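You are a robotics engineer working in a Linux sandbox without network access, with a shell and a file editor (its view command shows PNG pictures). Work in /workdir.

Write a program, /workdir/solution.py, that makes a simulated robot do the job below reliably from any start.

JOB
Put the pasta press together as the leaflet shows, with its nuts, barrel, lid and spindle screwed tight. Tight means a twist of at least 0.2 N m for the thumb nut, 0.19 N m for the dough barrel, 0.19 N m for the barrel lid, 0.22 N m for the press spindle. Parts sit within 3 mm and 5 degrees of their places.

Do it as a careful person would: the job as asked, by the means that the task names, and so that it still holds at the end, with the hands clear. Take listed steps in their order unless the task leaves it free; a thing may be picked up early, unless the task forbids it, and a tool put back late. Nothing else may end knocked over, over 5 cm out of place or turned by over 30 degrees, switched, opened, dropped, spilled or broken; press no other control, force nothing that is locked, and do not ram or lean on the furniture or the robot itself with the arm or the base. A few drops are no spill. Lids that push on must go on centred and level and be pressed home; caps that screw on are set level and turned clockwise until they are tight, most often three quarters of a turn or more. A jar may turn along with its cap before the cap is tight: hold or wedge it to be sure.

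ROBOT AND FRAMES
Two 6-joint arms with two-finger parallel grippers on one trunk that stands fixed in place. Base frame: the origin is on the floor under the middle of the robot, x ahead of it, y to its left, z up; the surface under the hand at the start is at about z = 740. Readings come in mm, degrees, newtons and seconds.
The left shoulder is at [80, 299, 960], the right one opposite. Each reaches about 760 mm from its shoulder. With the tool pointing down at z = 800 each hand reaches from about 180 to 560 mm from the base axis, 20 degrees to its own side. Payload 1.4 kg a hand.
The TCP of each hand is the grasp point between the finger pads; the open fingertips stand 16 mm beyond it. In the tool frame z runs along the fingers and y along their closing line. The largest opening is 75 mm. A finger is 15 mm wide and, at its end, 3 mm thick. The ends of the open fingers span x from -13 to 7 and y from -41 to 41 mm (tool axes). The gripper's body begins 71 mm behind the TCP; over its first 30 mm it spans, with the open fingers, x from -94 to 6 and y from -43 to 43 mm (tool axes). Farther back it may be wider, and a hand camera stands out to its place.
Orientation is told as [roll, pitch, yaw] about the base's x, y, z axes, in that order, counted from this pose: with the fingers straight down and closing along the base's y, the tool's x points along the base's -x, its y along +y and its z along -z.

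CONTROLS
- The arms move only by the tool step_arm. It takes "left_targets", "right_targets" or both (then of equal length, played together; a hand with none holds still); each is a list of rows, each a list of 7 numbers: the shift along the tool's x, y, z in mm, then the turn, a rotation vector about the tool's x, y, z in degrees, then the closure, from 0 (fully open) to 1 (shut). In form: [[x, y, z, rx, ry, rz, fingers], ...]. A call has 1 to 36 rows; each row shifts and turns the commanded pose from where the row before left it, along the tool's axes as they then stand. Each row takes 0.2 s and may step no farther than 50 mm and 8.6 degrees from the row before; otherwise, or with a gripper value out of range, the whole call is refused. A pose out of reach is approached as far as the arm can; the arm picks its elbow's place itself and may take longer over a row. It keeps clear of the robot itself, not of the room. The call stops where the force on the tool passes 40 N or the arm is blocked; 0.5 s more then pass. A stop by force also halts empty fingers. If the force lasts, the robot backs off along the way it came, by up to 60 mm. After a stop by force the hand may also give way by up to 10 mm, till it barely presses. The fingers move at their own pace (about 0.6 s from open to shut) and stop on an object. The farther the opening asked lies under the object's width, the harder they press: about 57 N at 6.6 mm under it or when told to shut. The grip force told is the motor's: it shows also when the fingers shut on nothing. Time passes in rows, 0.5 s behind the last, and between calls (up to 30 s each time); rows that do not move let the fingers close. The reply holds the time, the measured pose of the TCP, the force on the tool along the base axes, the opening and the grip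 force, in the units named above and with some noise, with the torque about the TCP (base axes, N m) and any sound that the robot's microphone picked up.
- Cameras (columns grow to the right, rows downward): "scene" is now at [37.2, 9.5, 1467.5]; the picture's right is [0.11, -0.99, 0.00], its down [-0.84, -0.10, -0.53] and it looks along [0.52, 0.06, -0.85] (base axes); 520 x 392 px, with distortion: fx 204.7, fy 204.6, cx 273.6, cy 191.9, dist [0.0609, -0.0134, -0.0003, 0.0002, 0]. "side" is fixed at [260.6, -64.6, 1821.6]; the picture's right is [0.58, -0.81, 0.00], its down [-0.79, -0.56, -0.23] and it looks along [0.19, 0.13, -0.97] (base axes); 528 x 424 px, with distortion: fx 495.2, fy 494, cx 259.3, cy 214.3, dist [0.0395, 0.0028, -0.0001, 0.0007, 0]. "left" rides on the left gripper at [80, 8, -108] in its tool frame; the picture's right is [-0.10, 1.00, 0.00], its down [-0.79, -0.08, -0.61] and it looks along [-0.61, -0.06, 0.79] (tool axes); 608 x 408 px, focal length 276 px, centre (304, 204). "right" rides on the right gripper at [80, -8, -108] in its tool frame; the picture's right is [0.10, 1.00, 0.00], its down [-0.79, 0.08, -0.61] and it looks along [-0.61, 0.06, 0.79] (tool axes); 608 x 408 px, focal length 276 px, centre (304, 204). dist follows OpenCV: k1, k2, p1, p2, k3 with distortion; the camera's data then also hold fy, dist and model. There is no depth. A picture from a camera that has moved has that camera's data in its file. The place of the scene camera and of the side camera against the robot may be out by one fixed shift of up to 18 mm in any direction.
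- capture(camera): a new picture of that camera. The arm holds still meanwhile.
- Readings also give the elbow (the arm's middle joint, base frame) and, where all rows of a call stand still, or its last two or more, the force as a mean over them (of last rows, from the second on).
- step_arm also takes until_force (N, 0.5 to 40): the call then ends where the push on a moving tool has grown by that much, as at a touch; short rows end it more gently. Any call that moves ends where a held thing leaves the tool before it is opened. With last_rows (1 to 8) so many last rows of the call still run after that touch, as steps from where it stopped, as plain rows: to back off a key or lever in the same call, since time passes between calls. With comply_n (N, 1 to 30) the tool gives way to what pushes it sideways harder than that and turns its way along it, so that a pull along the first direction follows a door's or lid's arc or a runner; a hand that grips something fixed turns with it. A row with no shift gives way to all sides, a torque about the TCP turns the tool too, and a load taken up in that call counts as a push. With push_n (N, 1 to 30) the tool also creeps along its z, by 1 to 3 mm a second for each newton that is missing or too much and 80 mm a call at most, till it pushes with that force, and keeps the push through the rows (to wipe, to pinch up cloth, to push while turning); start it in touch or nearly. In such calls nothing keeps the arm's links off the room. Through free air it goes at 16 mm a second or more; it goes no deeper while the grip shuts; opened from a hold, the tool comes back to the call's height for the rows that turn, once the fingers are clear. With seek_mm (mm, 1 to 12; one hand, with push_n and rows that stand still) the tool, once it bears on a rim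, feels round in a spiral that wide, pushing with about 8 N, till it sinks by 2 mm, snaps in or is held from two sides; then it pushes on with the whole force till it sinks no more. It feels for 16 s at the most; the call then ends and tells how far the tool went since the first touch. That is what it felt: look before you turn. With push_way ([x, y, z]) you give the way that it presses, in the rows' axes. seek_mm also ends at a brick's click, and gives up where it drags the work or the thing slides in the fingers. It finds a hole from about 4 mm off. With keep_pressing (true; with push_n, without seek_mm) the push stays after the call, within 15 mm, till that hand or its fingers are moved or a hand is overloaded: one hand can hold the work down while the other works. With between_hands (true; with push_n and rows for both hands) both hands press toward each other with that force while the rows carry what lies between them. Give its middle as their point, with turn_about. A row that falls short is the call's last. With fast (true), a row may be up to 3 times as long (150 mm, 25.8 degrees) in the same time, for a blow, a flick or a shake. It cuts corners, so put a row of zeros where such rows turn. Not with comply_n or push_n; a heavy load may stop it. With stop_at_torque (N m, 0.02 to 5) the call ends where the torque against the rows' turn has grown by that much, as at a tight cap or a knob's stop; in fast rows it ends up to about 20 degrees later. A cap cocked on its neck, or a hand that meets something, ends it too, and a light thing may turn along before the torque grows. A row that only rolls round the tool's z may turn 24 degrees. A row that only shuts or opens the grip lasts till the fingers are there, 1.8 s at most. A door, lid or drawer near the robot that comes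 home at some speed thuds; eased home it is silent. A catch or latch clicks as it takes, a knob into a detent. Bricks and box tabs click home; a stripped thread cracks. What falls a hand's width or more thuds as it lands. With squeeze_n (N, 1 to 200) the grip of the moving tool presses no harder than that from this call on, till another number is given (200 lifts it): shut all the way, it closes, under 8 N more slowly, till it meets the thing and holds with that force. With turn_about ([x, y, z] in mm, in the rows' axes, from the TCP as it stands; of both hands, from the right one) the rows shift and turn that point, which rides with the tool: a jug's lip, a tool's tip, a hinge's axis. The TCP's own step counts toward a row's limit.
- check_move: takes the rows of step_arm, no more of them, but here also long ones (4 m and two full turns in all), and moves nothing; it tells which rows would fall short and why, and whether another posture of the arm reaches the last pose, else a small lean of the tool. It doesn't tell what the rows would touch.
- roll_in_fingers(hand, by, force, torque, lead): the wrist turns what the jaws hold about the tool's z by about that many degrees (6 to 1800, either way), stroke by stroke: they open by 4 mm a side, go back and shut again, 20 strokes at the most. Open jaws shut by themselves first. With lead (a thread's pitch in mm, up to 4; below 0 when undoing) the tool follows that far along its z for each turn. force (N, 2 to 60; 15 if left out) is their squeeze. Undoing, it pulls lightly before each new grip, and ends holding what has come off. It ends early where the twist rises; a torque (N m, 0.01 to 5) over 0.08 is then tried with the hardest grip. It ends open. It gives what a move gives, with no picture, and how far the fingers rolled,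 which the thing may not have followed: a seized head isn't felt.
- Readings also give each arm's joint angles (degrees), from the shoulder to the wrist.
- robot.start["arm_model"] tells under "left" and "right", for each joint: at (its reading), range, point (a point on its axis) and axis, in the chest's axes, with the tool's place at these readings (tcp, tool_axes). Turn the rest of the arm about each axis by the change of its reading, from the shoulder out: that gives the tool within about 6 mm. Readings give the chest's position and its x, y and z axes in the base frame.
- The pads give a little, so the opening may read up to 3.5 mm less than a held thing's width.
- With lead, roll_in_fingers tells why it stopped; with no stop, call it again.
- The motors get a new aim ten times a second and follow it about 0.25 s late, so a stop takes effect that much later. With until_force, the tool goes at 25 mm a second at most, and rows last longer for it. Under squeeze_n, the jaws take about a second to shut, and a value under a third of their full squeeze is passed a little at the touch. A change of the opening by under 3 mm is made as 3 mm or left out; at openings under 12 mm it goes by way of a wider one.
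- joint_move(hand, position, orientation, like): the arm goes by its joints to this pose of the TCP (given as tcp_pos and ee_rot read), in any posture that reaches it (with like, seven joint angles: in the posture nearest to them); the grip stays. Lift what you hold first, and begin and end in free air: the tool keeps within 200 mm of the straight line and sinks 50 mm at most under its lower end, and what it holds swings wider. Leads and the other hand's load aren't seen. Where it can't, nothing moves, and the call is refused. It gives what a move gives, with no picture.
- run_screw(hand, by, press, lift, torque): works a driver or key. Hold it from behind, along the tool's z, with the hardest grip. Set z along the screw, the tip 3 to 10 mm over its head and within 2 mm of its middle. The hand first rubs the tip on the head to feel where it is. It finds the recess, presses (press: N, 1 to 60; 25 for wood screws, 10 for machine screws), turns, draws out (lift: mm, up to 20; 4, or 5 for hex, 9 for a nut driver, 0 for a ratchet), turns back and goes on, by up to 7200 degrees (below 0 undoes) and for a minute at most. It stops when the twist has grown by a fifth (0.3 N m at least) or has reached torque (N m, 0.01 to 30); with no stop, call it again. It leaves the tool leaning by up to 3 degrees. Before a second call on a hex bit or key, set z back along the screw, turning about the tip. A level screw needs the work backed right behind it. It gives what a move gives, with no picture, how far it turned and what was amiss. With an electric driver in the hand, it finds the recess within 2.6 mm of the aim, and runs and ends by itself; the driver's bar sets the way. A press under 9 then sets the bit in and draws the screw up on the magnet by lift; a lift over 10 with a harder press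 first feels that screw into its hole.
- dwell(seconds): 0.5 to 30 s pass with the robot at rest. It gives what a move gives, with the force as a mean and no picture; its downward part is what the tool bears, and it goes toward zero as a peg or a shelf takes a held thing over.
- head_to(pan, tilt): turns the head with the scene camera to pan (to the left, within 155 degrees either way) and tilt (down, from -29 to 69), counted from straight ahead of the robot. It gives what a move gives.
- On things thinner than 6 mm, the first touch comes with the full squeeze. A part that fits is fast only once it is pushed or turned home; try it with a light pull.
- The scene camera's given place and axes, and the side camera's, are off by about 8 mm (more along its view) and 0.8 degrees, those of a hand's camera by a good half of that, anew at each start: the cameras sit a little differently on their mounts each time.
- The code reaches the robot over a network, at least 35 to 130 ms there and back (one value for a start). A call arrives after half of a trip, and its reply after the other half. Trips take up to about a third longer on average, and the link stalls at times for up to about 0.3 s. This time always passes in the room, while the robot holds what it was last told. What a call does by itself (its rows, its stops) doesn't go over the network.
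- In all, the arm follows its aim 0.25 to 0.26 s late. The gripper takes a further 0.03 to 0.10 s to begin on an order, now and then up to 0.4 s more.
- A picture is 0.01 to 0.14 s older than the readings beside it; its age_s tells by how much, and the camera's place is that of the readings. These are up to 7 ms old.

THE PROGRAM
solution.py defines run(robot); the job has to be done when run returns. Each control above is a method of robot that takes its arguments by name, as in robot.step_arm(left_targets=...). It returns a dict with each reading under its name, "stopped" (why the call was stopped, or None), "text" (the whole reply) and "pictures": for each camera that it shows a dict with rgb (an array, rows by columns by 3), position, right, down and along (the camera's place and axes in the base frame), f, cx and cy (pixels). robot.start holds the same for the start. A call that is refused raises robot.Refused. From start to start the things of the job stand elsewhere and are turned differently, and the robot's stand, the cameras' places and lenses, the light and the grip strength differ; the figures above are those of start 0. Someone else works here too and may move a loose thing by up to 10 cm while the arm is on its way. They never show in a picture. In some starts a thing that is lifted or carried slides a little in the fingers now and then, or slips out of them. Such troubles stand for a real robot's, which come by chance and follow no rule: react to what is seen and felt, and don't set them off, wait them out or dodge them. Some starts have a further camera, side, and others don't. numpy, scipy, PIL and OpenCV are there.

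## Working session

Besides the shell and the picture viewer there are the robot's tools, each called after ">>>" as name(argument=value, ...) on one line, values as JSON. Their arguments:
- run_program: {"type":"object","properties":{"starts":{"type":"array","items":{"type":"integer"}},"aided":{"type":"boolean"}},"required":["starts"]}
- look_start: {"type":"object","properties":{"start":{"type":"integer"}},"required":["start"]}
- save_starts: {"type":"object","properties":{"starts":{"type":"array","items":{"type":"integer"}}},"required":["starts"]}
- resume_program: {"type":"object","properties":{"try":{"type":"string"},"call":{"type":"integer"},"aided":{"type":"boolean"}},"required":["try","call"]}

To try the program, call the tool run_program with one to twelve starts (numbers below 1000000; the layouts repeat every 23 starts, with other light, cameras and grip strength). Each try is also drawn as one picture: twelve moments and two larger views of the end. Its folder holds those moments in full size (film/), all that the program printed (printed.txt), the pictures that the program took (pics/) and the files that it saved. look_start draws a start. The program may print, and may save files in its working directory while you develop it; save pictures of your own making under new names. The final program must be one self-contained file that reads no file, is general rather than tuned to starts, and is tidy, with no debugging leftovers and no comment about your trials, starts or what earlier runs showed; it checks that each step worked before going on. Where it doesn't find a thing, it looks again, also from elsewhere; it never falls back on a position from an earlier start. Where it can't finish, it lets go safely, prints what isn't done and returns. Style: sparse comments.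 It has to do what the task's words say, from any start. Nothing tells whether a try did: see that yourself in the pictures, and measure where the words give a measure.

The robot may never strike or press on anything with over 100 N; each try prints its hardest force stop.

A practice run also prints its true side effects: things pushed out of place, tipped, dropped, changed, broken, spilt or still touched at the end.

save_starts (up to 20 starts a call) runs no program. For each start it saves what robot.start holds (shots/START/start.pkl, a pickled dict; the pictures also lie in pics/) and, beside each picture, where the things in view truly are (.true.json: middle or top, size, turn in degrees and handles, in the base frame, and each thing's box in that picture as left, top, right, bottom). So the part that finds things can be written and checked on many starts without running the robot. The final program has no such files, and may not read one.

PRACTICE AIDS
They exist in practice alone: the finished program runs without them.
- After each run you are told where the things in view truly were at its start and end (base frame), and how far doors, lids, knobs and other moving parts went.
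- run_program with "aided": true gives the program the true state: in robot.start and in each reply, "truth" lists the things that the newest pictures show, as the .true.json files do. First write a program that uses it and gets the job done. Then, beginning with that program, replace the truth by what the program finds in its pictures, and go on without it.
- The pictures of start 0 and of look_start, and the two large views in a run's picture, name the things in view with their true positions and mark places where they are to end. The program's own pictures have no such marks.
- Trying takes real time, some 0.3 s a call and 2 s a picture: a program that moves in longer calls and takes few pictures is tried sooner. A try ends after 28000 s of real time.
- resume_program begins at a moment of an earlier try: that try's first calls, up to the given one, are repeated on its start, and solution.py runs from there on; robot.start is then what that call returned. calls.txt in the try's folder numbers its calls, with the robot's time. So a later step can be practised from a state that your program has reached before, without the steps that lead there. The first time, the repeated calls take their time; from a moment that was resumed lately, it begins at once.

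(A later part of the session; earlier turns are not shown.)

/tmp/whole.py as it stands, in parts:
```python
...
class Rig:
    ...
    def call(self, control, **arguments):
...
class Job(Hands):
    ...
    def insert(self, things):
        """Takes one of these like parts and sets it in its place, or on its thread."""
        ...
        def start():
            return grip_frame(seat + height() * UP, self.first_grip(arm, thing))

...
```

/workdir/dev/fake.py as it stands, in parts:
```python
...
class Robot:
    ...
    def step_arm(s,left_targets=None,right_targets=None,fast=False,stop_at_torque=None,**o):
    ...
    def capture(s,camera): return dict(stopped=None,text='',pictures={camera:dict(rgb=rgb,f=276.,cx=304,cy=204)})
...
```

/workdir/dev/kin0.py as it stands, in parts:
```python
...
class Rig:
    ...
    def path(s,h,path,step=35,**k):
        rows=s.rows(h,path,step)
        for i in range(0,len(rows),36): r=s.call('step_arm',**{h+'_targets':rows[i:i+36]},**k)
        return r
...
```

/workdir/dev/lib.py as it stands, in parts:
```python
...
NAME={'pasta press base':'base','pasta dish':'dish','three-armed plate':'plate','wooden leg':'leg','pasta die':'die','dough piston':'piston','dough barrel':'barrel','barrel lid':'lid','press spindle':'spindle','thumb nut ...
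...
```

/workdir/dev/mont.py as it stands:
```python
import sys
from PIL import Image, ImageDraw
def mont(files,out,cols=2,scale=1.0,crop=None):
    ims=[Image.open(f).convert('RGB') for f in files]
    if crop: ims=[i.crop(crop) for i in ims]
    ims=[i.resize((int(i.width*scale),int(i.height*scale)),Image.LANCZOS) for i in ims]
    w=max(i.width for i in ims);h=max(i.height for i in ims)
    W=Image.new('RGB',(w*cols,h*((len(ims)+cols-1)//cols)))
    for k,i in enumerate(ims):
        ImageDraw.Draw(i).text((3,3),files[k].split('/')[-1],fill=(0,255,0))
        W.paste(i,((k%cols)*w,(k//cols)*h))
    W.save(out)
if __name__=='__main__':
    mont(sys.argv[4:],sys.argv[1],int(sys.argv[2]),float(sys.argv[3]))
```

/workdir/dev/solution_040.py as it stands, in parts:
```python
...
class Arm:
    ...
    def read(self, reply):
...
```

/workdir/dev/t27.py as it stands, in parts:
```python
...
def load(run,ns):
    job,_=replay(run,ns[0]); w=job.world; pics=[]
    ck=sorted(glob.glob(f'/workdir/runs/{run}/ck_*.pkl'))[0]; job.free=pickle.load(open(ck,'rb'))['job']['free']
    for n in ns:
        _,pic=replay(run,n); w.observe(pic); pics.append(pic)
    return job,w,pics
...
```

>>> run_program(starts=[210,204], aided=true)

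```text
start 210: the program ran to its end; ended at 643 s after 400 calls; force stops 0; side effects: none; picture: runs/041_start210/film.png
truly, at the start (base frame, mm): pasta press base middle [638.0, -174.0, 787.0], turned 175.0 degrees; pasta dish middle [377.0, -145.0, 753.0], turned 109.0 degrees; three-armed plate middle [693.0, -384.0, 749.0], turned -97.0 degrees; wooden leg middle [486.0, -146.0, 770.0], turned 9.0 degrees; wooden leg middle [524.0, -600.0, 770.0], turned 126.0 degrees; wooden leg middle [512.0, -291.0, 770.0], turned 137.0 degrees; pasta die middle [511.0, 127.0, 749.0], turned -72.0 degrees; dough piston middle [534.0, -14.0, 761.0], turned -88.0 degrees; dough barrel middle [445.0, 38.0, 778.0], turned -27.0 degrees; barrel lid middle [598.0, 85.0, 751.0], turned 168.0 degrees; press spindle middle [341.0, -405.0, 767.0], turned 49.0 degrees; thumb nut middle [529.0, -351.0, 747.0], turned -166.0 degrees; thumb nut middle [477.0, -203.0, 747.0], turned 161.0 degrees; thumb nut middle [502.0, -479.0, 747.0], turned 25.0 degrees; spindle holder middle [575.0, -515.0, 755.0], turned -90.0 degrees
truly, at the end (base frame, mm): pasta press base middle [314.0, 42.0, 787.0], turned -159.0 degrees; pasta dish middle [313.0, 41.0, 767.0], turned 177.0 degrees; three-armed plate middle [693.0, -384.0, 749.0], turned -97.0 degrees; wooden leg middle [338.0, -20.0, 784.0], turned 43.0 degrees; wooden leg middle [524.0, -600.0, 770.0], turned 126.0 degrees; wooden leg middle [249.0, 52.0, 784.0], turned -173.0 degrees; pasta die middle [511.0, 127.0, 749.0], turned -72.0 degrees; dough piston middle [442.0, -397.0, 761.0], turned -134.0 degrees; dough barrel middle [495.0, 247.0, 778.0], turned 2.0 degrees; barrel lid middle [598.0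, 85.0, 751.0], turned 168.0 degrees; press spindle middle [341.0, -405.0, 767.0], turned 49.0 degrees; thumb nut middle [529.0, -351.0, 747.0], turned -166.0 degrees; thumb nut middle [394.0, -171.0, 747.0], turned 79.0 degrees; thumb nut middle [502.0, -479.0, 747.0], turned 25.0 degrees; spindle holder middle [575.0, -515.0, 755.0], turned -90.0 degrees; small reamer cone middle [615.0, -695.0, 760.0], turned -90.0 degrees
Setback: the right arm was stopped: stopped in row 4 (right hand): the held thing left the tool; the commanded pose is now the measured one
Setback: the nut is not seen in the fingers
CRASH ^^^^^^^^^^^^^^^^^^^^^^^^^^^^^^^^^^^^^^^^^^
  File "solution.py", line 2217, in _traced_call
    raise RuntimeError("TIME CAP")
RuntimeError: TIME CAP

start 204: the program ran to its end; ended at 642 s after 419 calls; force stops 0; side effects: pp nut1 is still touched; picture: runs/041_start204/film.png
truly, at the start (base frame, mm): pasta press base middle [503.0, -63.0, 787.0], turned -91.0 degrees; pasta dish middle [501.0, 119.0, 753.0], turned -86.0 degrees; three-armed plate middle [625.0, -267.0, 749.0], turned 162.0 degrees; wooden leg middle [392.0, 62.0, 770.0], turned -156.0 degrees; wooden leg middle [453.0, -530.0, 770.0], turned 51.0 degrees; wooden leg middle [626.0, -119.0, 770.0], turned -94.0 degrees; pasta die middle [395.0, 186.0, 749.0], turned 4.0 degrees; dough piston middle [646.0, 65.0, 761.0], turned 86.0 degrees; dough barrel middle [330.0, -98.0, 778.0], turned 42.0 degrees; barrel lid middle [598.0, 286.0, 751.0], turned -100.0 degrees; press spindle middle [480.0, -201.0, 767.0], turned -53.0 degrees; thumb nut middle [322.0, -261.0, 747.0], turned -17.0 degrees; thumb nut middle [393.0, -364.0, 747.0], turned 167.0 degrees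; thumb nut middle [591.0, -388.0, 747.0], turned -111.0 degrees; spindle holder middle [525.0, -415.0, 755.0], turned -90.0 degrees; small reamer cone middle [565.0, -595.0, 760.0], turned -90.0 degrees
truly, at the end (base frame, mm): pasta press base middle [296.0, -30.0, 787.0], turned -133.0 degrees; pasta dish middle [296.0, -29.0, 767.0], turned -131.0 degrees; three-armed plate middle [309.0, -41.0, 823.0], turned -133.0 degrees; wooden leg middle [311.0, 35.0, 784.0], turned -167.0 degrees; wooden leg middle [233.0, -49.0, 784.0], turned 138.0 degrees; wooden leg middle [344.0, -75.0, 784.0], turned -72.0 degrees; pasta die middle [395.0, 186.0, 749.0], turned 4.0 degrees; dough piston middle [646.0, 65.0, 761.0], turned 86.0 degrees; dough barrel middle [383.0, 309.0, 778.0], turned -127.0 degrees; barrel lid middle [598.0, 286.0, 751.0], turned -100.0 degrees; press spindle middle [480.0, -201.0, 767.0], turned -53.0 degrees; thumb nut middle [322.0, -261.0, 747.0], turned -17.0 degrees; thumb nut middle [347.0, -74.0, 847.0], turned -69.0 degrees; thumb nut middle [591.0, -388.0, 747.0], turned -111.0 degrees; spindle holder middle [525.0, -415.0, 755.0], turned -90.0 degrees
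Setback: the left arm was stopped: stopped in row 5 (left hand): the held thing left the tool; the commanded pose is now the measured one
Setback: the right arm was stopped: stopped in row 4 (right hand): the held thing left the tool; the commanded pose is now the measured one
CRASH ^^^^^^^^^^^^^^^^^^^^^^^^^^^^^^^^^^^^^^^^^^
  File "solution.py", line 2217, in _traced_call
    raise RuntimeError("TIME CAP")
RuntimeError: TIME CAP
```

```bash
cd /workdir/dev; cat > ../solution.py <<'E'
import numpy as np
def show(r):
    print({k: r[k] for k in r if k.startswith("left_") or k == "stopped"})
def run(robot):
    r = robot.start
    print(r["text"][:900])
    r = robot.capture(camera="left")
    print([(t["name"], t["centre"], t.get("foot_top_z"), t.get("tilt")) for t in r.get("truth", []) if "dish" in t["name"] or "barrel" in t["name"] or "base" in t["name"]])
    robot.capture(camera="scene")
    for i in range(3):
        r = robot.step_arm(left_targets=[[0, 0, 2, 0, 0, 0, 1 - 22 / 75]] * 2)
        show(r)
    robot.capture(camera="left")
    r = robot.step_arm(left_targets=[[0, 0, 0, 0, 0, 0, 1]] * 2)
    show(r)
    robot.capture(camera="left")
E
```

```text
(no output)
```

>>> resume_program(try="040_start210", call=219, aided=true)

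```text
start 210: the program ran to its end; ended at 355 s after 8 calls; force stops 0; side effects: pp barrel is still touched; picture: runs/042_start210/film.png
truly, at the start (base frame, mm): pasta press base middle [638.0, -174.0, 787.0], turned 175.0 degrees; pasta dish middle [377.0, -145.0, 753.0], turned 109.0 degrees; three-armed plate middle [693.0, -384.0, 749.0], turned -97.0 degrees; wooden leg middle [486.0, -146.0, 770.0], turned 9.0 degrees; wooden leg middle [524.0, -600.0, 770.0], turned 126.0 degrees; wooden leg middle [512.0, -291.0, 770.0], turned 137.0 degrees; pasta die middle [511.0, 127.0, 749.0], turned -72.0 degrees; dough piston middle [534.0, -14.0, 761.0], turned -88.0 degrees; dough barrel middle [445.0, 38.0, 778.0], turned -27.0 degrees; barrel lid middle [598.0, 85.0, 751.0], turned 168.0 degrees; press spindle middle [341.0, -405.0, 767.0], turned 49.0 degrees; thumb nut middle [529.0, -351.0, 747.0], turned -166.0 degrees; thumb nut middle [477.0, -203.0, 747.0], turned 161.0 degrees; thumb nut middle [502.0, -479.0, 747.0], turned 25.0 degrees; spindle holder middle [575.0, -515.0, 755.0], turned -90.0 degrees
truly, at the end (base frame, mm): pasta press base middle [307.0, -37.0, 787.0], turned -138.0 degrees; pasta dish middle [369.0, 169.0, 753.0], turned 141.0 degrees; three-armed plate middle [693.0, -384.0, 749.0], turned -97.0 degrees; wooden leg middle [439.0, -384.0, 770.0], turned -24.0 degrees; wooden leg middle [524.0, -600.0, 770.0], turned 126.0 degrees; wooden leg middle [512.0, -291.0, 770.0], turned 137.0 degrees; pasta die middle [511.0, 127.0, 749.0], turned -72.0 degrees; dough piston middle [396.0, -489.0, 761.0], turned -149.0 degrees; dough barrel middle [398.0, 77.0, 778.0], turned -29.0 degrees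; barrel lid middle [598.0, 85.0, 751.0], turned 168.0 degrees; press spindle middle [341.0, -405.0, 767.0], turned 49.0 degrees; thumb nut middle [529.0, -351.0, 747.0], turned -166.0 degrees; thumb nut middle [412.0, -294.0, 747.0], turned 89.0 degrees; thumb nut middle [502.0, -479.0, 747.0], turned 25.0 degrees; spindle holder middle [575.0, -515.0, 755.0], turned -90.0 degrees
time: 350.5
left_tcp_pos: [332.3, 117.6, 783.5]
left_ee_rot: [8.3, -3.9, -34.5]
left_force: [-4.3, -1.6, 16.2]
left_moment: [-0.49, -0.5, -0.28]
left_finger_gap: 21.7
left_gripper_force: 0.4
left_joint angles: [37.7, 32.2, 0.0, 110.7, 33.7, 98.6, 3.2]
left_elbow: [187.0, 201.9, 1182.8]
right_tcp_pos: [232.1, -500.7, 1000.1]
right_ee_rot: [-2.1, 1.2, -46.7]
right_force: [3.4, -2.4, 0.8]
right_moment: [0.07, 0.09, 0.07]
right_finger_gap: 74.6
right_gripper_force: 0.0
right_joint angles: [-47.9, 9.1, 0.0, 90.4, 81.7, 92.2, -1.2]
right_elbow: [102.1, -346.0, 1220.9]
left joints allow a turn about the tool's z of: [130.0, -120.0]
chest position: [-0.4, -0.1, 960.1]
chest axes: [[1.0, 0.0, 0.0003], [0.0, 1.0, 0.0001], [-0.0003, -0.0001, 1.0]]
head pan, tilt: [-10.9, 61.4]
[('pasta press base', [307.0, -37.0, 787.0], [740.0, 835.0], 0), ('pasta dish', [369.0, 169.0, 753.0], [740.0, 766.0], 0), ('dough barrel', [389.0, 73.0, 778.0], [740.0, 817.0], 0), ('barrel lid', [598.0, 85.0, 751.0], [740.0, 762.0], 0)]
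{'stopped': None, 'left_tcp_pos': [332.3, 117.7, 783.1], 'left_ee_rot': [8.3, -3.9, -34.5], 'left_force': [-4.5, -1.9, 17.7], 'left_moment': [-0.5, -0.57, -0.3], 'left_finger_gap': 21.7, 'left_gripper_force': 0.4, 'left_joint angles': [37.7, 32.2, 0.0, 110.7, 33.6, 98.6, 3.2], 'left_elbow': [187.0, 201.9, 1182.8]}
{'stopped': None, 'left_tcp_pos': [332.3, 117.6, 782.6], 'left_ee_rot': [8.3, -3.9, -34.5], 'left_force': [-7.6, -0.6, 19.2], 'left_moment': [-0.6, -0.59, -0.32], 'left_finger_gap': 21.7, 'left_gripper_force': 0.2, 'left_joint angles': [37.7, 32.3, 0.0, 110.7, 33.5, 98.6, 3.2], 'left_elbow': [187.0, 201.9, 1182.8]}
{'stopped': None, 'left_tcp_pos': [332.3, 117.7, 782.3], 'left_ee_rot': [8.3, -3.9, -34.5], 'left_force': [-6.6, -0.7, 22.0], 'left_moment': [-0.67, -0.72, -0.33], 'left_finger_gap': 21.6, 'left_gripper_force': 0.4, 'left_joint angles': [37.7, 32.3, 0.0, 110.8, 33.4, 98.6, 3.2], 'left_elbow': [188.1, 201.0, 1183.0]}
{'stopped': None, 'left_tcp_pos': [334.6, 115.0, 779.4], 'left_ee_rot': [8.0, -4.7, -34.5], 'left_force': [-6.3, -2.1, 20.3], 'left_mean force': [-6.65, -1.24, 20.41], 'left_moment': [-0.42, -0.81, -0.34], 'left_finger_gap': 0.0, 'left_gripper_force': 39.0, 'left_joint angles': [37.7, 32.7, 0.0, 110.8, 32.2, 98.3, 3.2], 'left_elbow': [188.9, 200.9, 1181.8]}
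```

```bash
cd /workdir/dev; cp solution_040.py ../solution.py; sed -n 1,70p lib.py; cat > t39.py <<'E'
from lib import *
import pickle
rows=[]
for d in sorted(glob.glob('/workdir/runs/03[79]_start*'))+sorted(glob.glob('/workdir/runs/041_start*')):
    fs=sorted(glob.glob(d+'/st/*.pkl'))
    for f in fs:
        s=pickle.load(open(f,'rb'))
        x=s['world']['x']
        for i,t in enumerate(s['things']):
            if t['known'] and t['parent'] is None and t['kind']!='base':
                rows.append((d[-12:],int(f[-8:-4]),i,t['kind'],t['match'],x[t['slot']][:3].copy(),[ (u['centre']) for u in s['truth'] if NAME.get(u['name'])==t['kind']],s['job'].get('busy')))
pickle.dump(rows,open('/tmp/rows.pkl','wb')); print(len(rows))
E
grep -n "NAME" lib.py | head -3; python t39.py
```

```text
import glob,pickle,sys,time
_src=''.join(open(f).read() for f in sorted(glob.glob('/workdir/dev/src/[a-z]_*.py')))
open('/tmp/whole.py','w').write(_src)
exec(compile(_src,'/tmp/whole.py','exec'))
TR=[]
def TRACE(*a): TR.append(a)
np.set_printoptions(legacy="1.25")
np.set_printoptions(precision=2,suppress=True,linewidth=190)
NAME={'pasta press base':'base','pasta dish':'dish','three-armed plate':'plate','wooden leg':'leg','pasta die':'die','dough piston':'piston','dough barrel':'barrel','barrel lid':'lid','press spindle':'spindle','thumb nut':'nut','spindle holder':'holder'}
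def read_pose(r,h): return frame(Rotation.from_euler('xyz',r[h+'_ee_rot'],degrees=True).as_matrix()@DOWN,r[h+'_tcp_pos'])
def truth_of(t):
    xy=np.array(t['centre'][:2],float)
    if 'plate' in t['name']: xy+=(rz(t['yaw'])@[0,-17.5,0])[:2]
    return NAME.get(t['name']),xy,t['yaw']
def load_old(d):
    log=pickle.load(open(d+'/log.pkl','rb')); pics=[]; truth={}
    for n,k,r in log:
        if 'left_tcp_pos' in r: last=r
        for t in r.get('truth',[]): truth[t['name'],tuple(t['centre'][:2])]=t
        if n=='capture' and k['camera'] in SIDES:
            h=k['camera']; s=SIDES[h]; q=inverse(s,read_pose(last,h)); c=k['cmd'][h]
            pics.append(Picture(r['pictures'][h],s,q,q-inverse(s,frame(c[1],c[0])),last[h+'_finger_gap']))
    return pics,[truth_of(t) for t in truth.values() if t['name'] in NAME]
def overlay(w,pic,sc=2,fingers=True):
    im=cv2.resize(np.uint8(pic.image[:,:,::-1]),None,fx=sc,fy=sc,interpolation=cv2.INTER_CUBIC)
    for t,X,u,n,_ in w.outlines(pic,[None]*fingers+list(w.scene(pic)),w.x):
        for p in u: cv2.circle(im,tuple(int(v) for v in (p+.5)*sc),1 if sc>1.4 else 0,(0,255,0) if t is None or (t.match or 0)>=.5 else (255,0,255),-1)
    return im
def grid(ims,cols,out='/tmp/a.png'):
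    ims=ims+[ims[0]*0]*(-len(ims)%cols); cv2.imwrite(out,np.vstack([np.hstack(ims[i:i+cols]) for i in range(0,len(ims),cols)]))
import json
def layout(s):
    T={}
    for f in glob.glob(f'/workdir/shots/{s}/pics/*.true.json'):
        d=json.load(open(f)); d=d if isinstance(d,list) else d.get('things',d)
        for t in d: T[t['name'],tuple(t['centre'][:2])]=t
    return list(T.values())
def world_of(s):
    w=World()
    for t in layout(s):
        if t['name'] in NAME:
            k,xy,yaw=truth_of(t); th=[u for u in w.all(k) if not u.known]
            if th: w.stand(th[0],xy,yaw,1)
    return w
class FakeRobot: pass
def restore(path):
    d=pickle.load(open(path,'rb')); job=Job.__new__(Job); job.world=w=World(); job.arms=[Arm(job,n) for n in SIDES]
    def un(v):
        if not (isinstance(v, tuple) and len(v) == 2 and isinstance(v[0], str)):
            return v
        return Grip(*v[1][:2], Hold(*v[1][2])) if v[0] == "grip" else (w.things if v[0] == "thing" else job.arms)[v[1]]
    for o,state in [(w,d["world"]),(job,d["job"]),*zip(w.things,d["things"]),*zip(job.arms,d["arms"])]: vars(o).update({k:un(v) for k,v in state.items()})
    w.P=np.float64(w.P); return job,d
def replay(run,n):
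    """the job as it stood before picture n was used, and that picture"""
    run=f'/workdir/runs/{run}'; job,d=restore(f'{run}/st/{n:04d}.pkl'); side,q,lag,gap,f=d['pic']
    pic=Picture(dict(rgb=cv2.imdecode(d['png'],1),f=f,cx=304,cy=204),side,q,lag,gap); job.truth=d['truth']
    return job,pic
def SHOW(*a): pass
def CHECKPOINT(*a): pass
9:NAME={'pasta press base':'base','pasta dish':'dish','three-armed plate':'plate','wooden leg':'leg','pasta die':'die','dough piston':'piston','dough barrel':'barrel','barrel lid':'lid','press spindle':'spindle','thumb nut':'nut','spindle holder':'holder'}
14:    return NAME.get(t['name']),xy,t['yaw']
23:    return pics,[truth_of(t) for t in truth.values() if t['name'] in NAME]
32340
```

```bash
cd /workdir/dev; cat > t40.py <<'E'
import pickle,collections,numpy as np
rows=pickle.load(open('/tmp/rows.pkl','rb'))
seq=collections.defaultdict(list)
for r in rows: seq[r[0],r[2],r[3]].append(r)
pres=collections.defaultdict(list); absent=[]; streaks=[]
for key,R in seq.items():
    run=[]; 
    for a,b in zip(R,R[1:]):
        m=b[4]
        if m is None or np.linalg.norm(a[5]-b[5])>8: continue
        p=a[5][:2]; 
        tol=25 if key[2]=='plate' else 9
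        there=any(np.linalg.norm(np.array(c[:2])-p)<tol for c in a[6])
        (pres[key[2]] if there else absent).append(m)
        if m>=.5:
            if run: streaks.append((key,run)); run=[]
        else: run.append((a[1],round(m,2),there,a[7]==('thing',key[1])))
    if run: streaks.append((key,run))
for k,v in pres.items(): v=np.array(v); print(k,len(v),[round(np.mean(v<t),3) for t in (.15,.25,.35,.5)])
v=np.array(absent); print('absent',len(v),[round(np.mean(v<t),3) for t in (.15,.25,.35,.5)])
for key,run in streaks:
    if sum(m<.3 for _,m,_,_ in run)>=2: print(key,' '.join(f"{n}:{m}{'' if t else 'X'}{'b' if b else ''}" for n,m,t,b in run)[:230])
E
python t40.py | head -120
```

```text
dish 346 [np.float64(0.0), np.float64(0.003), np.float64(0.006), np.float64(0.014)]
leg 1069 [np.float64(0.001), np.float64(0.004), np.float64(0.005), np.float64(0.007)]
plate 810 [np.float64(0.0), np.float64(0.001), np.float64(0.005), np.float64(0.01)]
nut 1824 [np.float64(0.003), np.float64(0.007), np.float64(0.009), np.float64(0.012)]
die 919 [np.float64(0.001), np.float64(0.001), np.float64(0.001), np.float64(0.003)]
barrel 962 [np.float64(0.001), np.float64(0.002), np.float64(0.003), np.float64(0.006)]
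piston 1034 [np.float64(0.0), np.float64(0.0), np.float64(0.005), np.float64(0.012)]
lid 976 [np.float64(0.001), np.float64(0.001), np.float64(0.002), np.float64(0.004)]
spindle 908 [np.float64(0.001), np.float64(0.004), np.float64(0.008), np.float64(0.011)]
holder 752 [np.float64(0.007), np.float64(0.011), np.float64(0.017), np.float64(0.037)]
absent 625 [np.float64(0.006), np.float64(0.014), np.float64(0.03), np.float64(0.037)]
('037_start104', 3, 'leg') 163:0.25Xb 179:0.19b
('037_start104', 6, 'nut') 177:0.19 179:0.2 181:0.44
('037_start104', 6, 'nut') 185:0.22 187:0.24 192:0.34
('037_start104', 7, 'nut') 177:0.18 179:0.26 181:0.36
('037_start104', 7, 'nut') 308:0.16 310:0.12
('037_start104', 13, 'spindle') 185:0.21 187:0.14 189:0.21 192:0.26
('037_start104', 14, 'holder') 185:0.25 187:0.19 189:0.12 192:0.47
('039_start120', 3, 'leg') 57:0.18 86:0.44X 88:0.46X 124:0.19X 126:0.24X 130:0.24X 136:0.24X 138:0.23Xb
('041_start204', 10, 'barrel') 76:0.32Xb 78:0.08Xb 82:0.3Xb 84:0.29Xb
```

```bash
cd /workdir/runs/040_start210; awk '{printf "%s:%s:%s ", $1,$2,substr($4,1,1)} NR%14==0{print ""}' calls.txt | sed -n 31,58p; grep -n joint_move calls.txt | cut -d: -f2 | cut -d' ' -f1 | tr '\n' ' '; ls film
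```

```text
421:652.3:s 422:652.4:c 423:653.5:s 424:654.5:s 425:655.7:s 426:657.1:s 427:657.2:c 428:660.9:s 429:661.0:c 430:662.4:s 431:662.5:c 432:663.5:s 433:664.5:s 434:664.6:c 
435:666.7:s 436:668.5:s 437:669.9:s 438:671.4:s 439:672.8:s 440:674.0:s 441:675.2:s 442:676.1:s 443:677.3:s 444:679.1:s 445:679.2:c 446:685.8:s 447:685.9:c 448:687.3:s 
449:687.4:c 450:689.2:s 451:690.2:s 452:690.3:c 453:691.5:s 454:692.9:s 455:693.0:c 456:699.1:s 457:699.2:c 458:700.5:s 459:700.6:c 460:701.8:s 461:702.8:s 462:702.9:c 
463:704.8:s 464:706.6:s 465:708.0:s 466:709.4:s 467:710.8:s 468:712.0:s 469:713.2:s 470:714.2:s 471:715.4:s 472:717.2:s 473:717.2:c 474:721.3:s 475:721.5:c 476:723.0:s 
477:723.1:c 478:725.0:s 479:726.0:s 480:726.0:c 481:727.8:s 482:729.4:s 483:729.4:c 484:736.3:s 485:736.4:c 486:738.0:s 487:738.1:c 488:739.5:s 489:740.5:s 490:740.6:c 
491:742.5:s 492:744.4:s 493:745.6:s 494:746.8:s 495:747.8:s 496:749.0:s 497:750.8:s 498:750.8:c 499:756.0:s 500:756.0:c 501:757.3:s 502:757.4:c 503:759.1:s 504:759.2:c 
505:760.2:s 506:761.9:s 507:763.3:s 508:763.4:c 509:768.5:s 510:768.6:c 511:770.0:s 512:770.1:c 513:771.4:s 514:772.4:s 515:772.5:c 516:774.6:s 517:778.2:s 518:778.3:c 
519:782.8:s 520:782.9:c 521:787.5:s 522:791.6:s 523:796.0:s 524:800.2:s 525:804.6:s 526:808.9:s 527:813.2:s 528:817.7:s 529:817.7:c 530:822.3:s 531:826.5:s 532:831.1:s 
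533:835.3:s 534:842.1:s 535:846.3:s 536:853.2:s 537:857.4:s 538:857.5:c 539:864.6:s 540:868.9:s 541:875.0:s 542:875.8:j 543:876.8:s 544:877.8:s 545:878.8:s 546:879.8:s 
547:880.8:s 548:882.0:s 549:883.5:s 550:883.6:c 551:889.0:s 552:889.1:c 553:890.4:s 554:890.5:c 555:892.1:s 556:892.2:c 557:893.3:s 558:894.3:s 559:896.0:s 560:897.4:s 
561:897.5:c 562:903.0:s 563:903.0:c 564:904.6:s 565:904.7:c 566:905.9:s 567:906.9:s 568:907.0:c 569:908.9:s 570:912.5:s 571:912.6:c 572:917.1:s 573:917.2:c 574:921.7:s 
575:925.9:s 576:930.3:s 577:934.5:s 578:938.9:s 579:943.1:s 580:947.5:s 581:951.8:s 582:951.8:c 583:956.4:s 584:960.5:s 585:964.9:s 586:969.1:s 587:975.9:s 588:980.1:s 
589:987.1:s 590:991.4:s 591:991.5:c 592:998.6:s 593:1003.0:s 594:1009.7:s 595:1010.5:j 596:1011.5:s 597:1012.5:s 598:1013.5:s 599:1014.5:s 600:1015.5:s 601:1016.6:s 602:1018.3:s 
603:1018.3:c 604:1025.5:s 605:1025.6:c 606:1027.0:s 607:1027.0:c 608:1028.7:s 609:1029.7:s 610:1029.8:c 611:1031.6:s 612:1033.0:s 613:1033.0:c 614:1038.3:s 615:1038.4:c 616:1039.8:s 
617:1039.9:c 618:1041.1:s 619:1042.1:s 620:1043.1:s 621:1044.1:s 622:1044.2:c 623:1046.2:s 624:1049.8:s 625:1049.9:c 626:1054.5:s 627:1054.6:c 628:1059.3:s 629:1063.7:s 630:1068.1:s 
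631:1072.4:s 632:1076.8:s 633:1081.0:s 634:1085.4:s 635:1089.6:s 636:1089.7:c 637:1094.3:s 638:1098.5:s 639:1103.1:s 640:1107.3:s 641:1114.1:s 642:1118.3:s 643:1125.1:s 644:1129.8:s 
645:1129.8:c 646:1136.9:s 647:1141.1:s 648:1147.0:s 649:1147.8:j 650:1148.8:s 651:1149.8:s 652:1150.8:s 653:1151.8:s 654:1153.0:s 655:1154.6:s 656:1154.7:c 657:1161.8:s 658:1162.6:j 
659:1168.4:s 660:1168.5:c 661:1170.0:s 662:1170.1:c 663:1171.9:s 664:1174.0:s 665:1174.1:c 666:1175.2:s 667:1177.2:s 668:1178.9:s 669:1180.3:s 670:1180.4:c 671:1183.7:s 672:1184.5:j 
673:1185.3:j 674:1186.3:s 675:1187.7:s 676:1189.9:s 677:1193.3:s 678:1193.4:c 679:1195.5:s 680:1195.6:c 681:1198.8:s 682:1198.9:c 683:1203.4:s 684:1203.5:c 685:1207.0:s 686:1207.0:c 
687:1209.9:s 688:1210.0:c 689:1218.8:s 690:1218.9:c 691:1221.8:s 692:1221.9:c 693:1226.4:s 694:1226.5:c 695:1234.9:s 696:1234.9:c 697:1240.2:s 698:1241.0:j 699:1241.8:j 700:1243.8:s 
701:1247.4:s 702:1247.4:c 703:1250.0:s 704:1250.1:c 705:1253.4:s 706:1253.5:c 707:1258.3:s 708:1258.4:c 709:1261.7:s 710:1261.8:c 711:1264.9:s 712:1264.9:c 713:1274.6:s 714:1274.6:c 
715:1276.2:s 716:1276.3:c 717:1277.4:s 718:1279.0:s 719:1280.0:s 720:1282.0:s 721:1282.1:c 722:1283.2:s 723:1284.4:s 724:1285.3:s 725:1286.3:s 726:1287.3:s 727:1289.0:s 728:1290.5:s 
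729:1290.5:c 730:1293.6:s 731:1293.7:c 732:1295.2:s 733:1295.3:c 734:1296.7:s 735:1297.7:s 736:1298.7:s 737:1298.7:c 738:1300.0:s 739:1301.8:s 740:1303.6:s 741:1304.6:s 742:1305.8:s 
743:1307.6:s 744:1307.7:c 745:1311.5:s 746:1311.7:c 747:1312.8:j 748:1315.2:s 749:1318.6:s 750:1318.7:c 751:1320.7:s 752:1321.0:c 753:1324.1:s 754:1324.2:c 755:1328.1:s 756:1328.2:c 
757:1331.6:s 758:1331.6:c 759:1334.3:s 760:1334.5:c 761:1341.8:s 762:1341.9:c 763:1343.3:s 764:1343.4:c 765:1344.6:s 766:1346.0:s 767:1347.0:s 768:1348.0:s 769:1348.9:s 770:1349.0:c 
771:1350.1:s 772:1351.1:s 773:1352.8:s 774:1354.2:s 775:1354.3:c 776:1358.8:s 777:1358.9:c 778:1360.5:s 779:1360.5:c 780:1361.7:s 781:1362.7:s 782:1363.7:s 783:1363.8:c 784:1365.7:s 
785:1369.1:s 786:1369.2:c 787:1373.6:s 788:1373.7:c 789:1381.5:s 790:1385.9:s 791:1393.3:s 792:1397.5:s 793:1404.1:s 794:1404.9:j 795:1405.9:s 796:1406.9:s 797:1407.9:s 798:1409.0:s 
799:1410.7:s 800:1410.7:c 801:1418.9:s 802:1419.7:j 803:1422.9:s 804:1423.0:c 805:1424.4:s 806:1424.5:c 807:1426.2:s 808:1426.3:c 809:1427.5:s 810:1428.9:s 811:1429.0:c 812:1433.5:s 
1 3 5 27 49 71 179 221 254 288 289 324 325 386 542 595 649 658 672 673 698 699 747 794 802 874 941 957 00_0s.png
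01_54s.png
02_119s.png
03_188s.png
04_264s.png
05_410s.png
06_565s.png
07_822s.png
08_969s.png
09_1203s.png
10_1419s.png
11_1728s.png
```

```bash
cd /workdir/runs/040_start210; cat > /workdir/dev/capt.py <<'E'
"""capt.py run call... : montage of the pictures of these capture calls"""
import glob,sys,re
sys.path.insert(0,'/workdir/dev')
from mont import mont
d='/workdir/runs/'+sys.argv[1]
caps=[int(l.split()[0]) for l in open(d+'/calls.txt') if 'capture' in l]
files=sorted((f for f in glob.glob(d+'/pics/*.png') if '/000_' not in f),key=lambda f:int(f.split('/')[-1].split('_')[0]))
m=dict(zip(caps,files))
mont([m[int(c)] for c in sys.argv[2:]],'/tmp/a.png',3,.7,(0,0,608,340))
E
python /workdir/dev/capt.py 040_start210 135 156 158 160 175 177 181 200 202 696 702 704
```

```text
(no output)
```

View /tmp/a.png

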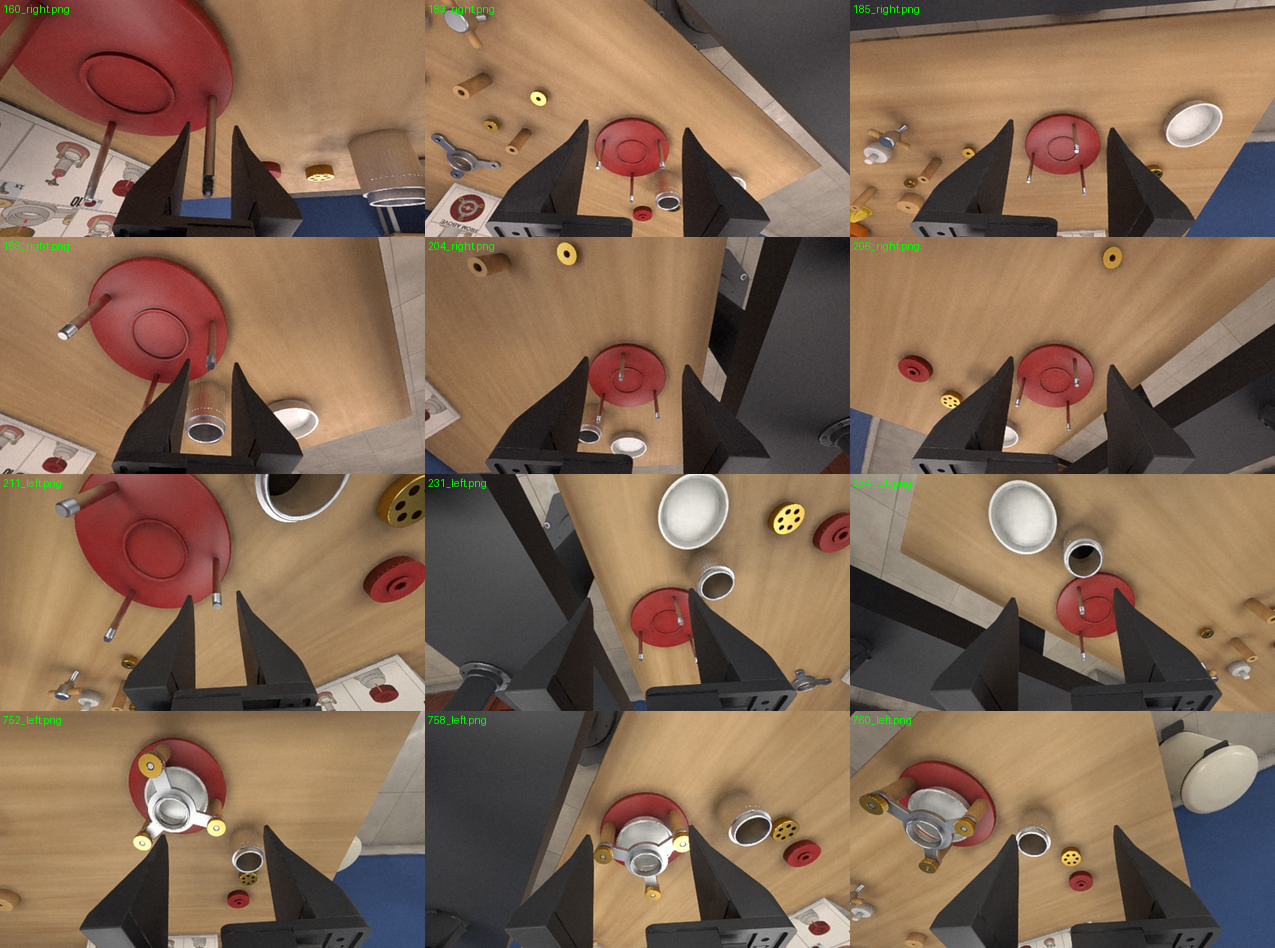

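```bash
cd /workdir/dev; cat > ../solution.py <<'E'
def run(robot):
    print(robot.start["left_tcp_pos"], robot.start["right_tcp_pos"])
E
```

```text
(no output)
```

>>> resume_program(try="040_start210", call=156)

```text
start 210: the program ran to its end; ended at 255 s after 0 calls; force stops 0; side effects: none; picture: runs/043_start210/film.png
truly, at the start (base frame, mm): pasta press base middle [638.0, -174.0, 787.0], turned 175.0 degrees; pasta dish middle [377.0, -145.0, 753.0], turned 109.0 degrees; three-armed plate middle [693.0, -384.0, 749.0], turned -97.0 degrees; wooden leg middle [486.0, -146.0, 770.0], turned 9.0 degrees; wooden leg middle [524.0, -600.0, 770.0], turned 126.0 degrees; wooden leg middle [512.0, -291.0, 770.0], turned 137.0 degrees; pasta die middle [511.0, 127.0, 749.0], turned -72.0 degrees; dough piston middle [534.0, -14.0, 761.0], turned -88.0 degrees; dough barrel middle [445.0, 38.0, 778.0], turned -27.0 degrees; barrel lid middle [598.0, 85.0, 751.0], turned 168.0 degrees; press spindle middle [341.0, -405.0, 767.0], turned 49.0 degrees; thumb nut middle [529.0, -351.0, 747.0], turned -166.0 degrees; thumb nut middle [477.0, -203.0, 747.0], turned 161.0 degrees; thumb nut middle [502.0, -479.0, 747.0], turned 25.0 degrees; spindle holder middle [575.0, -515.0, 755.0], turned -90.0 degrees
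truly, at the end (base frame, mm): pasta press base middle [415.0, -86.0, 787.0], turned -173.0 degrees; pasta dish middle [369.0, 169.0, 753.0], turned 141.0 degrees; three-armed plate middle [693.0, -384.0, 749.0], turned -97.0 degrees; wooden leg middle [439.0, -384.0, 770.0], turned -24.0 degrees; wooden leg middle [524.0, -600.0, 770.0], turned 126.0 degrees; wooden leg middle [512.0, -291.0, 770.0], turned 137.0 degrees; pasta die middle [511.0, 127.0, 749.0], turned -72.0 degrees; dough piston middle [396.0, -489.0, 761.0], turned -149.0 degrees; dough barrel middle [445.0, 38.0, 778.0], turned -27.0 degrees; barrel lid middle [598.0, 85.0, 751.0], turned 168.0 degrees; press spindle middle [341.0, -405.0, 767.0], turned 49.0 degrees; thumb nut middle [529.0, -351.0, 747.0], turned -166.0 degrees; thumb nut middle [412.0, -294.0, 747.0], turned 89.0 degrees; thumb nut middle [502.0, -479.0, 747.0], turned 25.0 degrees
[237.6, 506.9, 1004.0] [254.1, -194.3, 964.9]
```

>>> resume_program(try="040_start210", call=175)

```text
start 210: the program ran to its end; ended at 283 s after 0 calls; force stops 0; side effects: none; picture: runs/044_start210/film.png
truly, at the start (base frame, mm): pasta press base middle [638.0, -174.0, 787.0], turned 175.0 degrees; pasta dish middle [377.0, -145.0, 753.0], turned 109.0 degrees; three-armed plate middle [693.0, -384.0, 749.0], turned -97.0 degrees; wooden leg middle [486.0, -146.0, 770.0], turned 9.0 degrees; wooden leg middle [524.0, -600.0, 770.0], turned 126.0 degrees; wooden leg middle [512.0, -291.0, 770.0], turned 137.0 degrees; pasta die middle [511.0, 127.0, 749.0], turned -72.0 degrees; dough piston middle [534.0, -14.0, 761.0], turned -88.0 degrees; dough barrel middle [445.0, 38.0, 778.0], turned -27.0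 degrees; barrel lid middle [598.0, 85.0, 751.0], turned 168.0 degrees; press spindle middle [341.0, -405.0, 767.0], turned 49.0 degrees; thumb nut middle [529.0, -351.0, 747.0], turned -166.0 degrees; thumb nut middle [477.0, -203.0, 747.0], turned 161.0 degrees; thumb nut middle [502.0, -479.0, 747.0], turned 25.0 degrees; spindle holder middle [575.0, -515.0, 755.0], turned -90.0 degrees
truly, at the end (base frame, mm): pasta press base middle [350.0, -63.0, 787.0], turned -180.0 degrees; pasta dish middle [369.0, 169.0, 753.0], turned 141.0 degrees; three-armed plate middle [693.0, -384.0, 749.0], turned -97.0 degrees; wooden leg middle [439.0, -384.0, 770.0], turned -24.0 degrees; wooden leg middle [524.0, -600.0, 770.0], turned 126.0 degrees; wooden leg middle [512.0, -291.0, 770.0], turned 137.0 degrees; pasta die middle [511.0, 127.0, 749.0], turned -72.0 degrees; dough piston middle [396.0, -489.0, 761.0], turned -149.0 degrees; dough barrel middle [445.0, 38.0, 778.0], turned -27.0 degrees; barrel lid middle [598.0, 85.0, 751.0], turned 168.0 degrees; press spindle middle [341.0, -405.0, 767.0], turned 49.0 degrees; thumb nut middle [529.0, -351.0, 747.0], turned -166.0 degrees; thumb nut middle [412.0, -294.0, 747.0], turned 89.0 degrees; thumb nut middle [502.0, -479.0, 747.0], turned 25.0 degrees; spindle holder middle [575.0, -515.0, 755.0], turned -90.0 degrees
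[237.6, 506.8, 1003.8] [318.9, -232.7, 964.8]
```

>>> resume_program(try="040_start210", call=190)

```text
start 210: the program ran to its end; ended at 310 s after 0 calls; force stops 0; side effects: pp base is still touched; picture: runs/045_start210/film.png
truly, at the start (base frame, mm): pasta press base middle [638.0, -174.0, 787.0], turned 175.0 degrees; pasta dish middle [377.0, -145.0, 753.0], turned 109.0 degrees; three-armed plate middle [693.0, -384.0, 749.0], turned -97.0 degrees; wooden leg middle [486.0, -146.0, 770.0], turned 9.0 degrees; wooden leg middle [524.0, -600.0, 770.0], turned 126.0 degrees; wooden leg middle [512.0, -291.0, 770.0], turned 137.0 degrees; pasta die middle [511.0, 127.0, 749.0], turned -72.0 degrees; dough piston middle [534.0, -14.0, 761.0], turned -88.0 degrees; dough barrel middle [445.0, 38.0, 778.0], turned -27.0 degrees; barrel lid middle [598.0, 85.0, 751.0], turned 168.0 degrees; press spindle middle [341.0, -405.0, 767.0], turned 49.0 degrees; thumb nut middle [529.0, -351.0, 747.0], turned -166.0 degrees; thumb nut middle [477.0, -203.0, 747.0], turned 161.0 degrees; thumb nut middle [502.0, -479.0, 747.0], turned 25.0 degrees; spindle holder middle [575.0, -515.0, 755.0], turned -90.0 degrees
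truly, at the end (base frame, mm): pasta press base middle [350.0, -63.0, 787.0], turned -180.0 degrees; pasta dish middle [369.0, 169.0, 753.0], turned 141.0 degrees; three-armed plate middle [693.0, -384.0, 749.0], turned -97.0 degrees; wooden leg middle [439.0, -384.0, 770.0], turned -24.0 degrees; wooden leg middle [524.0, -600.0, 770.0], turned 126.0 degrees; wooden leg middle [512.0, -291.0, 770.0], turned 137.0 degrees; pasta die middle [511.0, 127.0, 749.0], turned -72.0 degrees; dough piston middle [396.0, -489.0, 761.0], turned -149.0 degrees; dough barrel middle [389.0, 73.0, 778.0], turned -27.0 degrees; barrel lid middle [598.0, 85.0, 751.0], turned 168.0 degrees; press spindle middle [341.0, -405.0, 767.0], turned 49.0 degrees; thumb nut middle [529.0, -351.0, 747.0], turned -166.0 degrees; thumb nut middle [412.0, -294.0, 747.0], turned 89.0 degrees; thumb nut middle [502.0, -479.0, 747.0], turned 25.0 degrees; spindle holder middle [575.0, -515.0, 755.0], turned -90.0 degrees
[401.4, -39.7, 800.5] [233.0, -500.7, 999.7]
```

>>> resume_program(try="040_start210", call=198)

```text
start 210: the program ran to its end; ended at 321 s after 0 calls; force stops 0; side effects: none; picture: runs/046_start210/film.png
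truly, at the start (base frame, mm): pasta press base middle [638.0, -174.0, 787.0], turned 175.0 degrees; pasta dish middle [377.0, -145.0, 753.0], turned 109.0 degrees; three-armed plate middle [693.0, -384.0, 749.0], turned -97.0 degrees; wooden leg middle [486.0, -146.0, 770.0], turned 9.0 degrees; wooden leg middle [524.0, -600.0, 770.0], turned 126.0 degrees; wooden leg middle [512.0, -291.0, 770.0], turned 137.0 degrees; pasta die middle [511.0, 127.0, 749.0], turned -72.0 degrees; dough piston middle [534.0, -14.0, 761.0], turned -88.0 degrees; dough barrel middle [445.0, 38.0, 778.0], turned -27.0 degrees; barrel lid middle [598.0, 85.0, 751.0], turned 168.0 degrees; press spindle middle [341.0, -405.0, 767.0], turned 49.0 degrees; thumb nut middle [529.0, -351.0, 747.0], turned -166.0 degrees; thumb nut middle [477.0, -203.0, 747.0], turned 161.0 degrees; thumb nut middle [502.0, -479.0, 747.0], turned 25.0 degrees; spindle holder middle [575.0, -515.0, 755.0], turned -90.0 degrees
truly, at the end (base frame, mm): pasta press base middle [307.0, -37.0, 787.0], turned -138.0 degrees; pasta dish middle [369.0, 169.0, 753.0], turned 141.0 degrees; three-armed plate middle [693.0, -384.0, 749.0], turned -97.0 degrees; wooden leg middle [439.0, -384.0, 770.0], turned -24.0 degrees; wooden leg middle [524.0, -600.0, 770.0], turned 126.0 degrees; wooden leg middle [512.0, -291.0, 770.0], turned 137.0 degrees; pasta die middle [511.0, 127.0, 749.0], turned -72.0 degrees; dough piston middle [396.0, -489.0, 761.0], turned -149.0 degrees; dough barrel middle [389.0, 73.0, 778.0], turned -27.0 degrees; barrel lid middle [598.0, 85.0, 751.0], turned 168.0 degrees; press spindle middle [341.0, -405.0, 767.0], turned 49.0 degrees; thumb nut middle [529.0, -351.0, 747.0],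 turned -166.0 degrees; thumb nut middle [412.0, -294.0, 747.0], turned 89.0 degrees; thumb nut middle [502.0, -479.0, 747.0], turned 25.0 degrees; spindle holder middle [575.0, -515.0, 755.0], turned -90.0 degrees
[316.7, 20.5, 879.3] [232.6, -500.7, 999.7]
```

```bash
cd /workdir/runs/040_start210; python /workdir/dev/capt.py 040_start210 181 183 185 200 202 204
```

```text
(no output)
```

View /tmp/a.png

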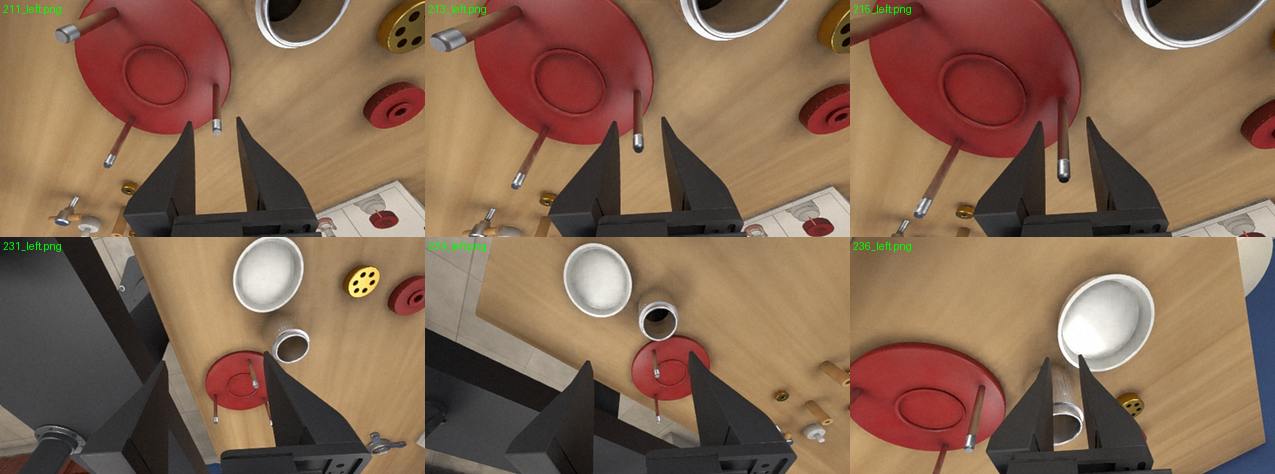

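```bash
cd /workdir/dev; cp solution_040.py ../solution.py; cat >> t40.py <<'E'
print('-----')
for thr in (.4,.5):
    n=0
    for key,run in streaks:
        if key[2]!='holder' and key[0]!='037_start104' and sum(m<thr for _,m,_,_ in run)>=2:
            n+=1
            if thr==.5: print(key,' '.join(f"{n}:{m}{'' if t else 'X'}{'b' if b else ''}" for n,m,t,b in run)[:200])
    print(thr,n)
E
python t40.py | sed -n '/-----/,$p'; python - <<'E'
import glob,re,numpy as np
out=[]
for d in sorted(glob.glob('/workdir/runs/03[4579]_start*')):
    try: L=open(d+'/out.txt').read().splitlines()
    except: continue
    last=None
    for i,l in enumerate(L):
        if ' settle [' in l: last=np.array(re.findall(r'\[([-\d. e]+)\]',l)[0].split(),float)
        if ' take ' in l and last is not None: out.append((round(np.linalg.norm(last[:3]),1),l.split()[3],last,d[-12:],l.split()[1]))
out.sort(key=lambda o:-o[0]); print(len(out))
for o in out[:12]: print(o)
E
```

```text
-----
0.4 3
('037_start114', 9, 'die') 498:0.48 508:0.45
('039_start116', 3, 'leg') 133:0.48 137:0.32
('039_start120', 3, 'leg') 57:0.18 86:0.44X 88:0.46X 124:0.19X 126:0.24X 130:0.24X 136:0.24X 138:0.23Xb
('039_start124', 1, 'dish') 151:0.19 176:0.39 178:0.36 180:0.42
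('039_start126', 11, 'piston') 112:0.43 114:0.32 124:0.43
('039_start126', 12, 'lid') 407:0.45 415:0.42
('041_start204', 10, 'barrel') 76:0.32Xb 78:0.08Xb 82:0.3Xb 84:0.29Xb
0.5 7
810
(np.float64(16.2), 'dish', array([-11.55,   5.45,  -9.98,   0.08,   0.03,   4.44]), '037_start104', '#125')
(np.float64(10.4), 'leg', array([ 6.64,  0.24,  7.97, -0.19, -1.09,  0.37]), '039_start119', '#277')
(np.float64(7.3), 'barrel', array([-1.24, -0.31, -7.14,  0.  ,  0.59, -0.31]), '037_start106', '#559')
(np.float64(6.2), 'nut', array([-2.75, -2.4 ,  4.97, -0.01, -0.36, -0.38]), '/035_start50', '#483')
(np.float64(5.9), 'leg', array([ 2.9 , -1.62,  4.9 , -0.47, -0.41, -0.39]), '037_start107', '#283')
(np.float64(5.4), 'nut', array([-4.14,  2.92, -1.78,  0.81,  1.16, -0.45]), '/035_start52', '#958')
(np.float64(4.9), 'nut', array([ 4.14,  0.16,  2.59,  0.17, -1.17,  0.09]), '039_start119', '#421')
(np.float64(4.7), 'nut', array([-3.28, -0.47, -3.39, -0.09,  0.69,  0.45]), '/034_start10', '#587')
(np.float64(4.2), 'piston', array([ 0.32,  2.64, -3.31,  0.24, -0.17,  0.3 ]), 's/034_start0', '#1288')
(np.float64(4.2), 'nut', array([ 4.17,  0.42,  0.52,  0.35, -0.3 ,  0.19]), '/035_start52', '#502')
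(np.float64(4.1), 'leg', array([-1.23, -2.27, -3.14, -0.33,  2.02, -0.05]), '039_start122', '#235')
(np.float64(3.9), 'die', array([-1.11, -3.65, -0.98, -0.2 , -0.22, -0.42]), '/034_start10', '#891')
```

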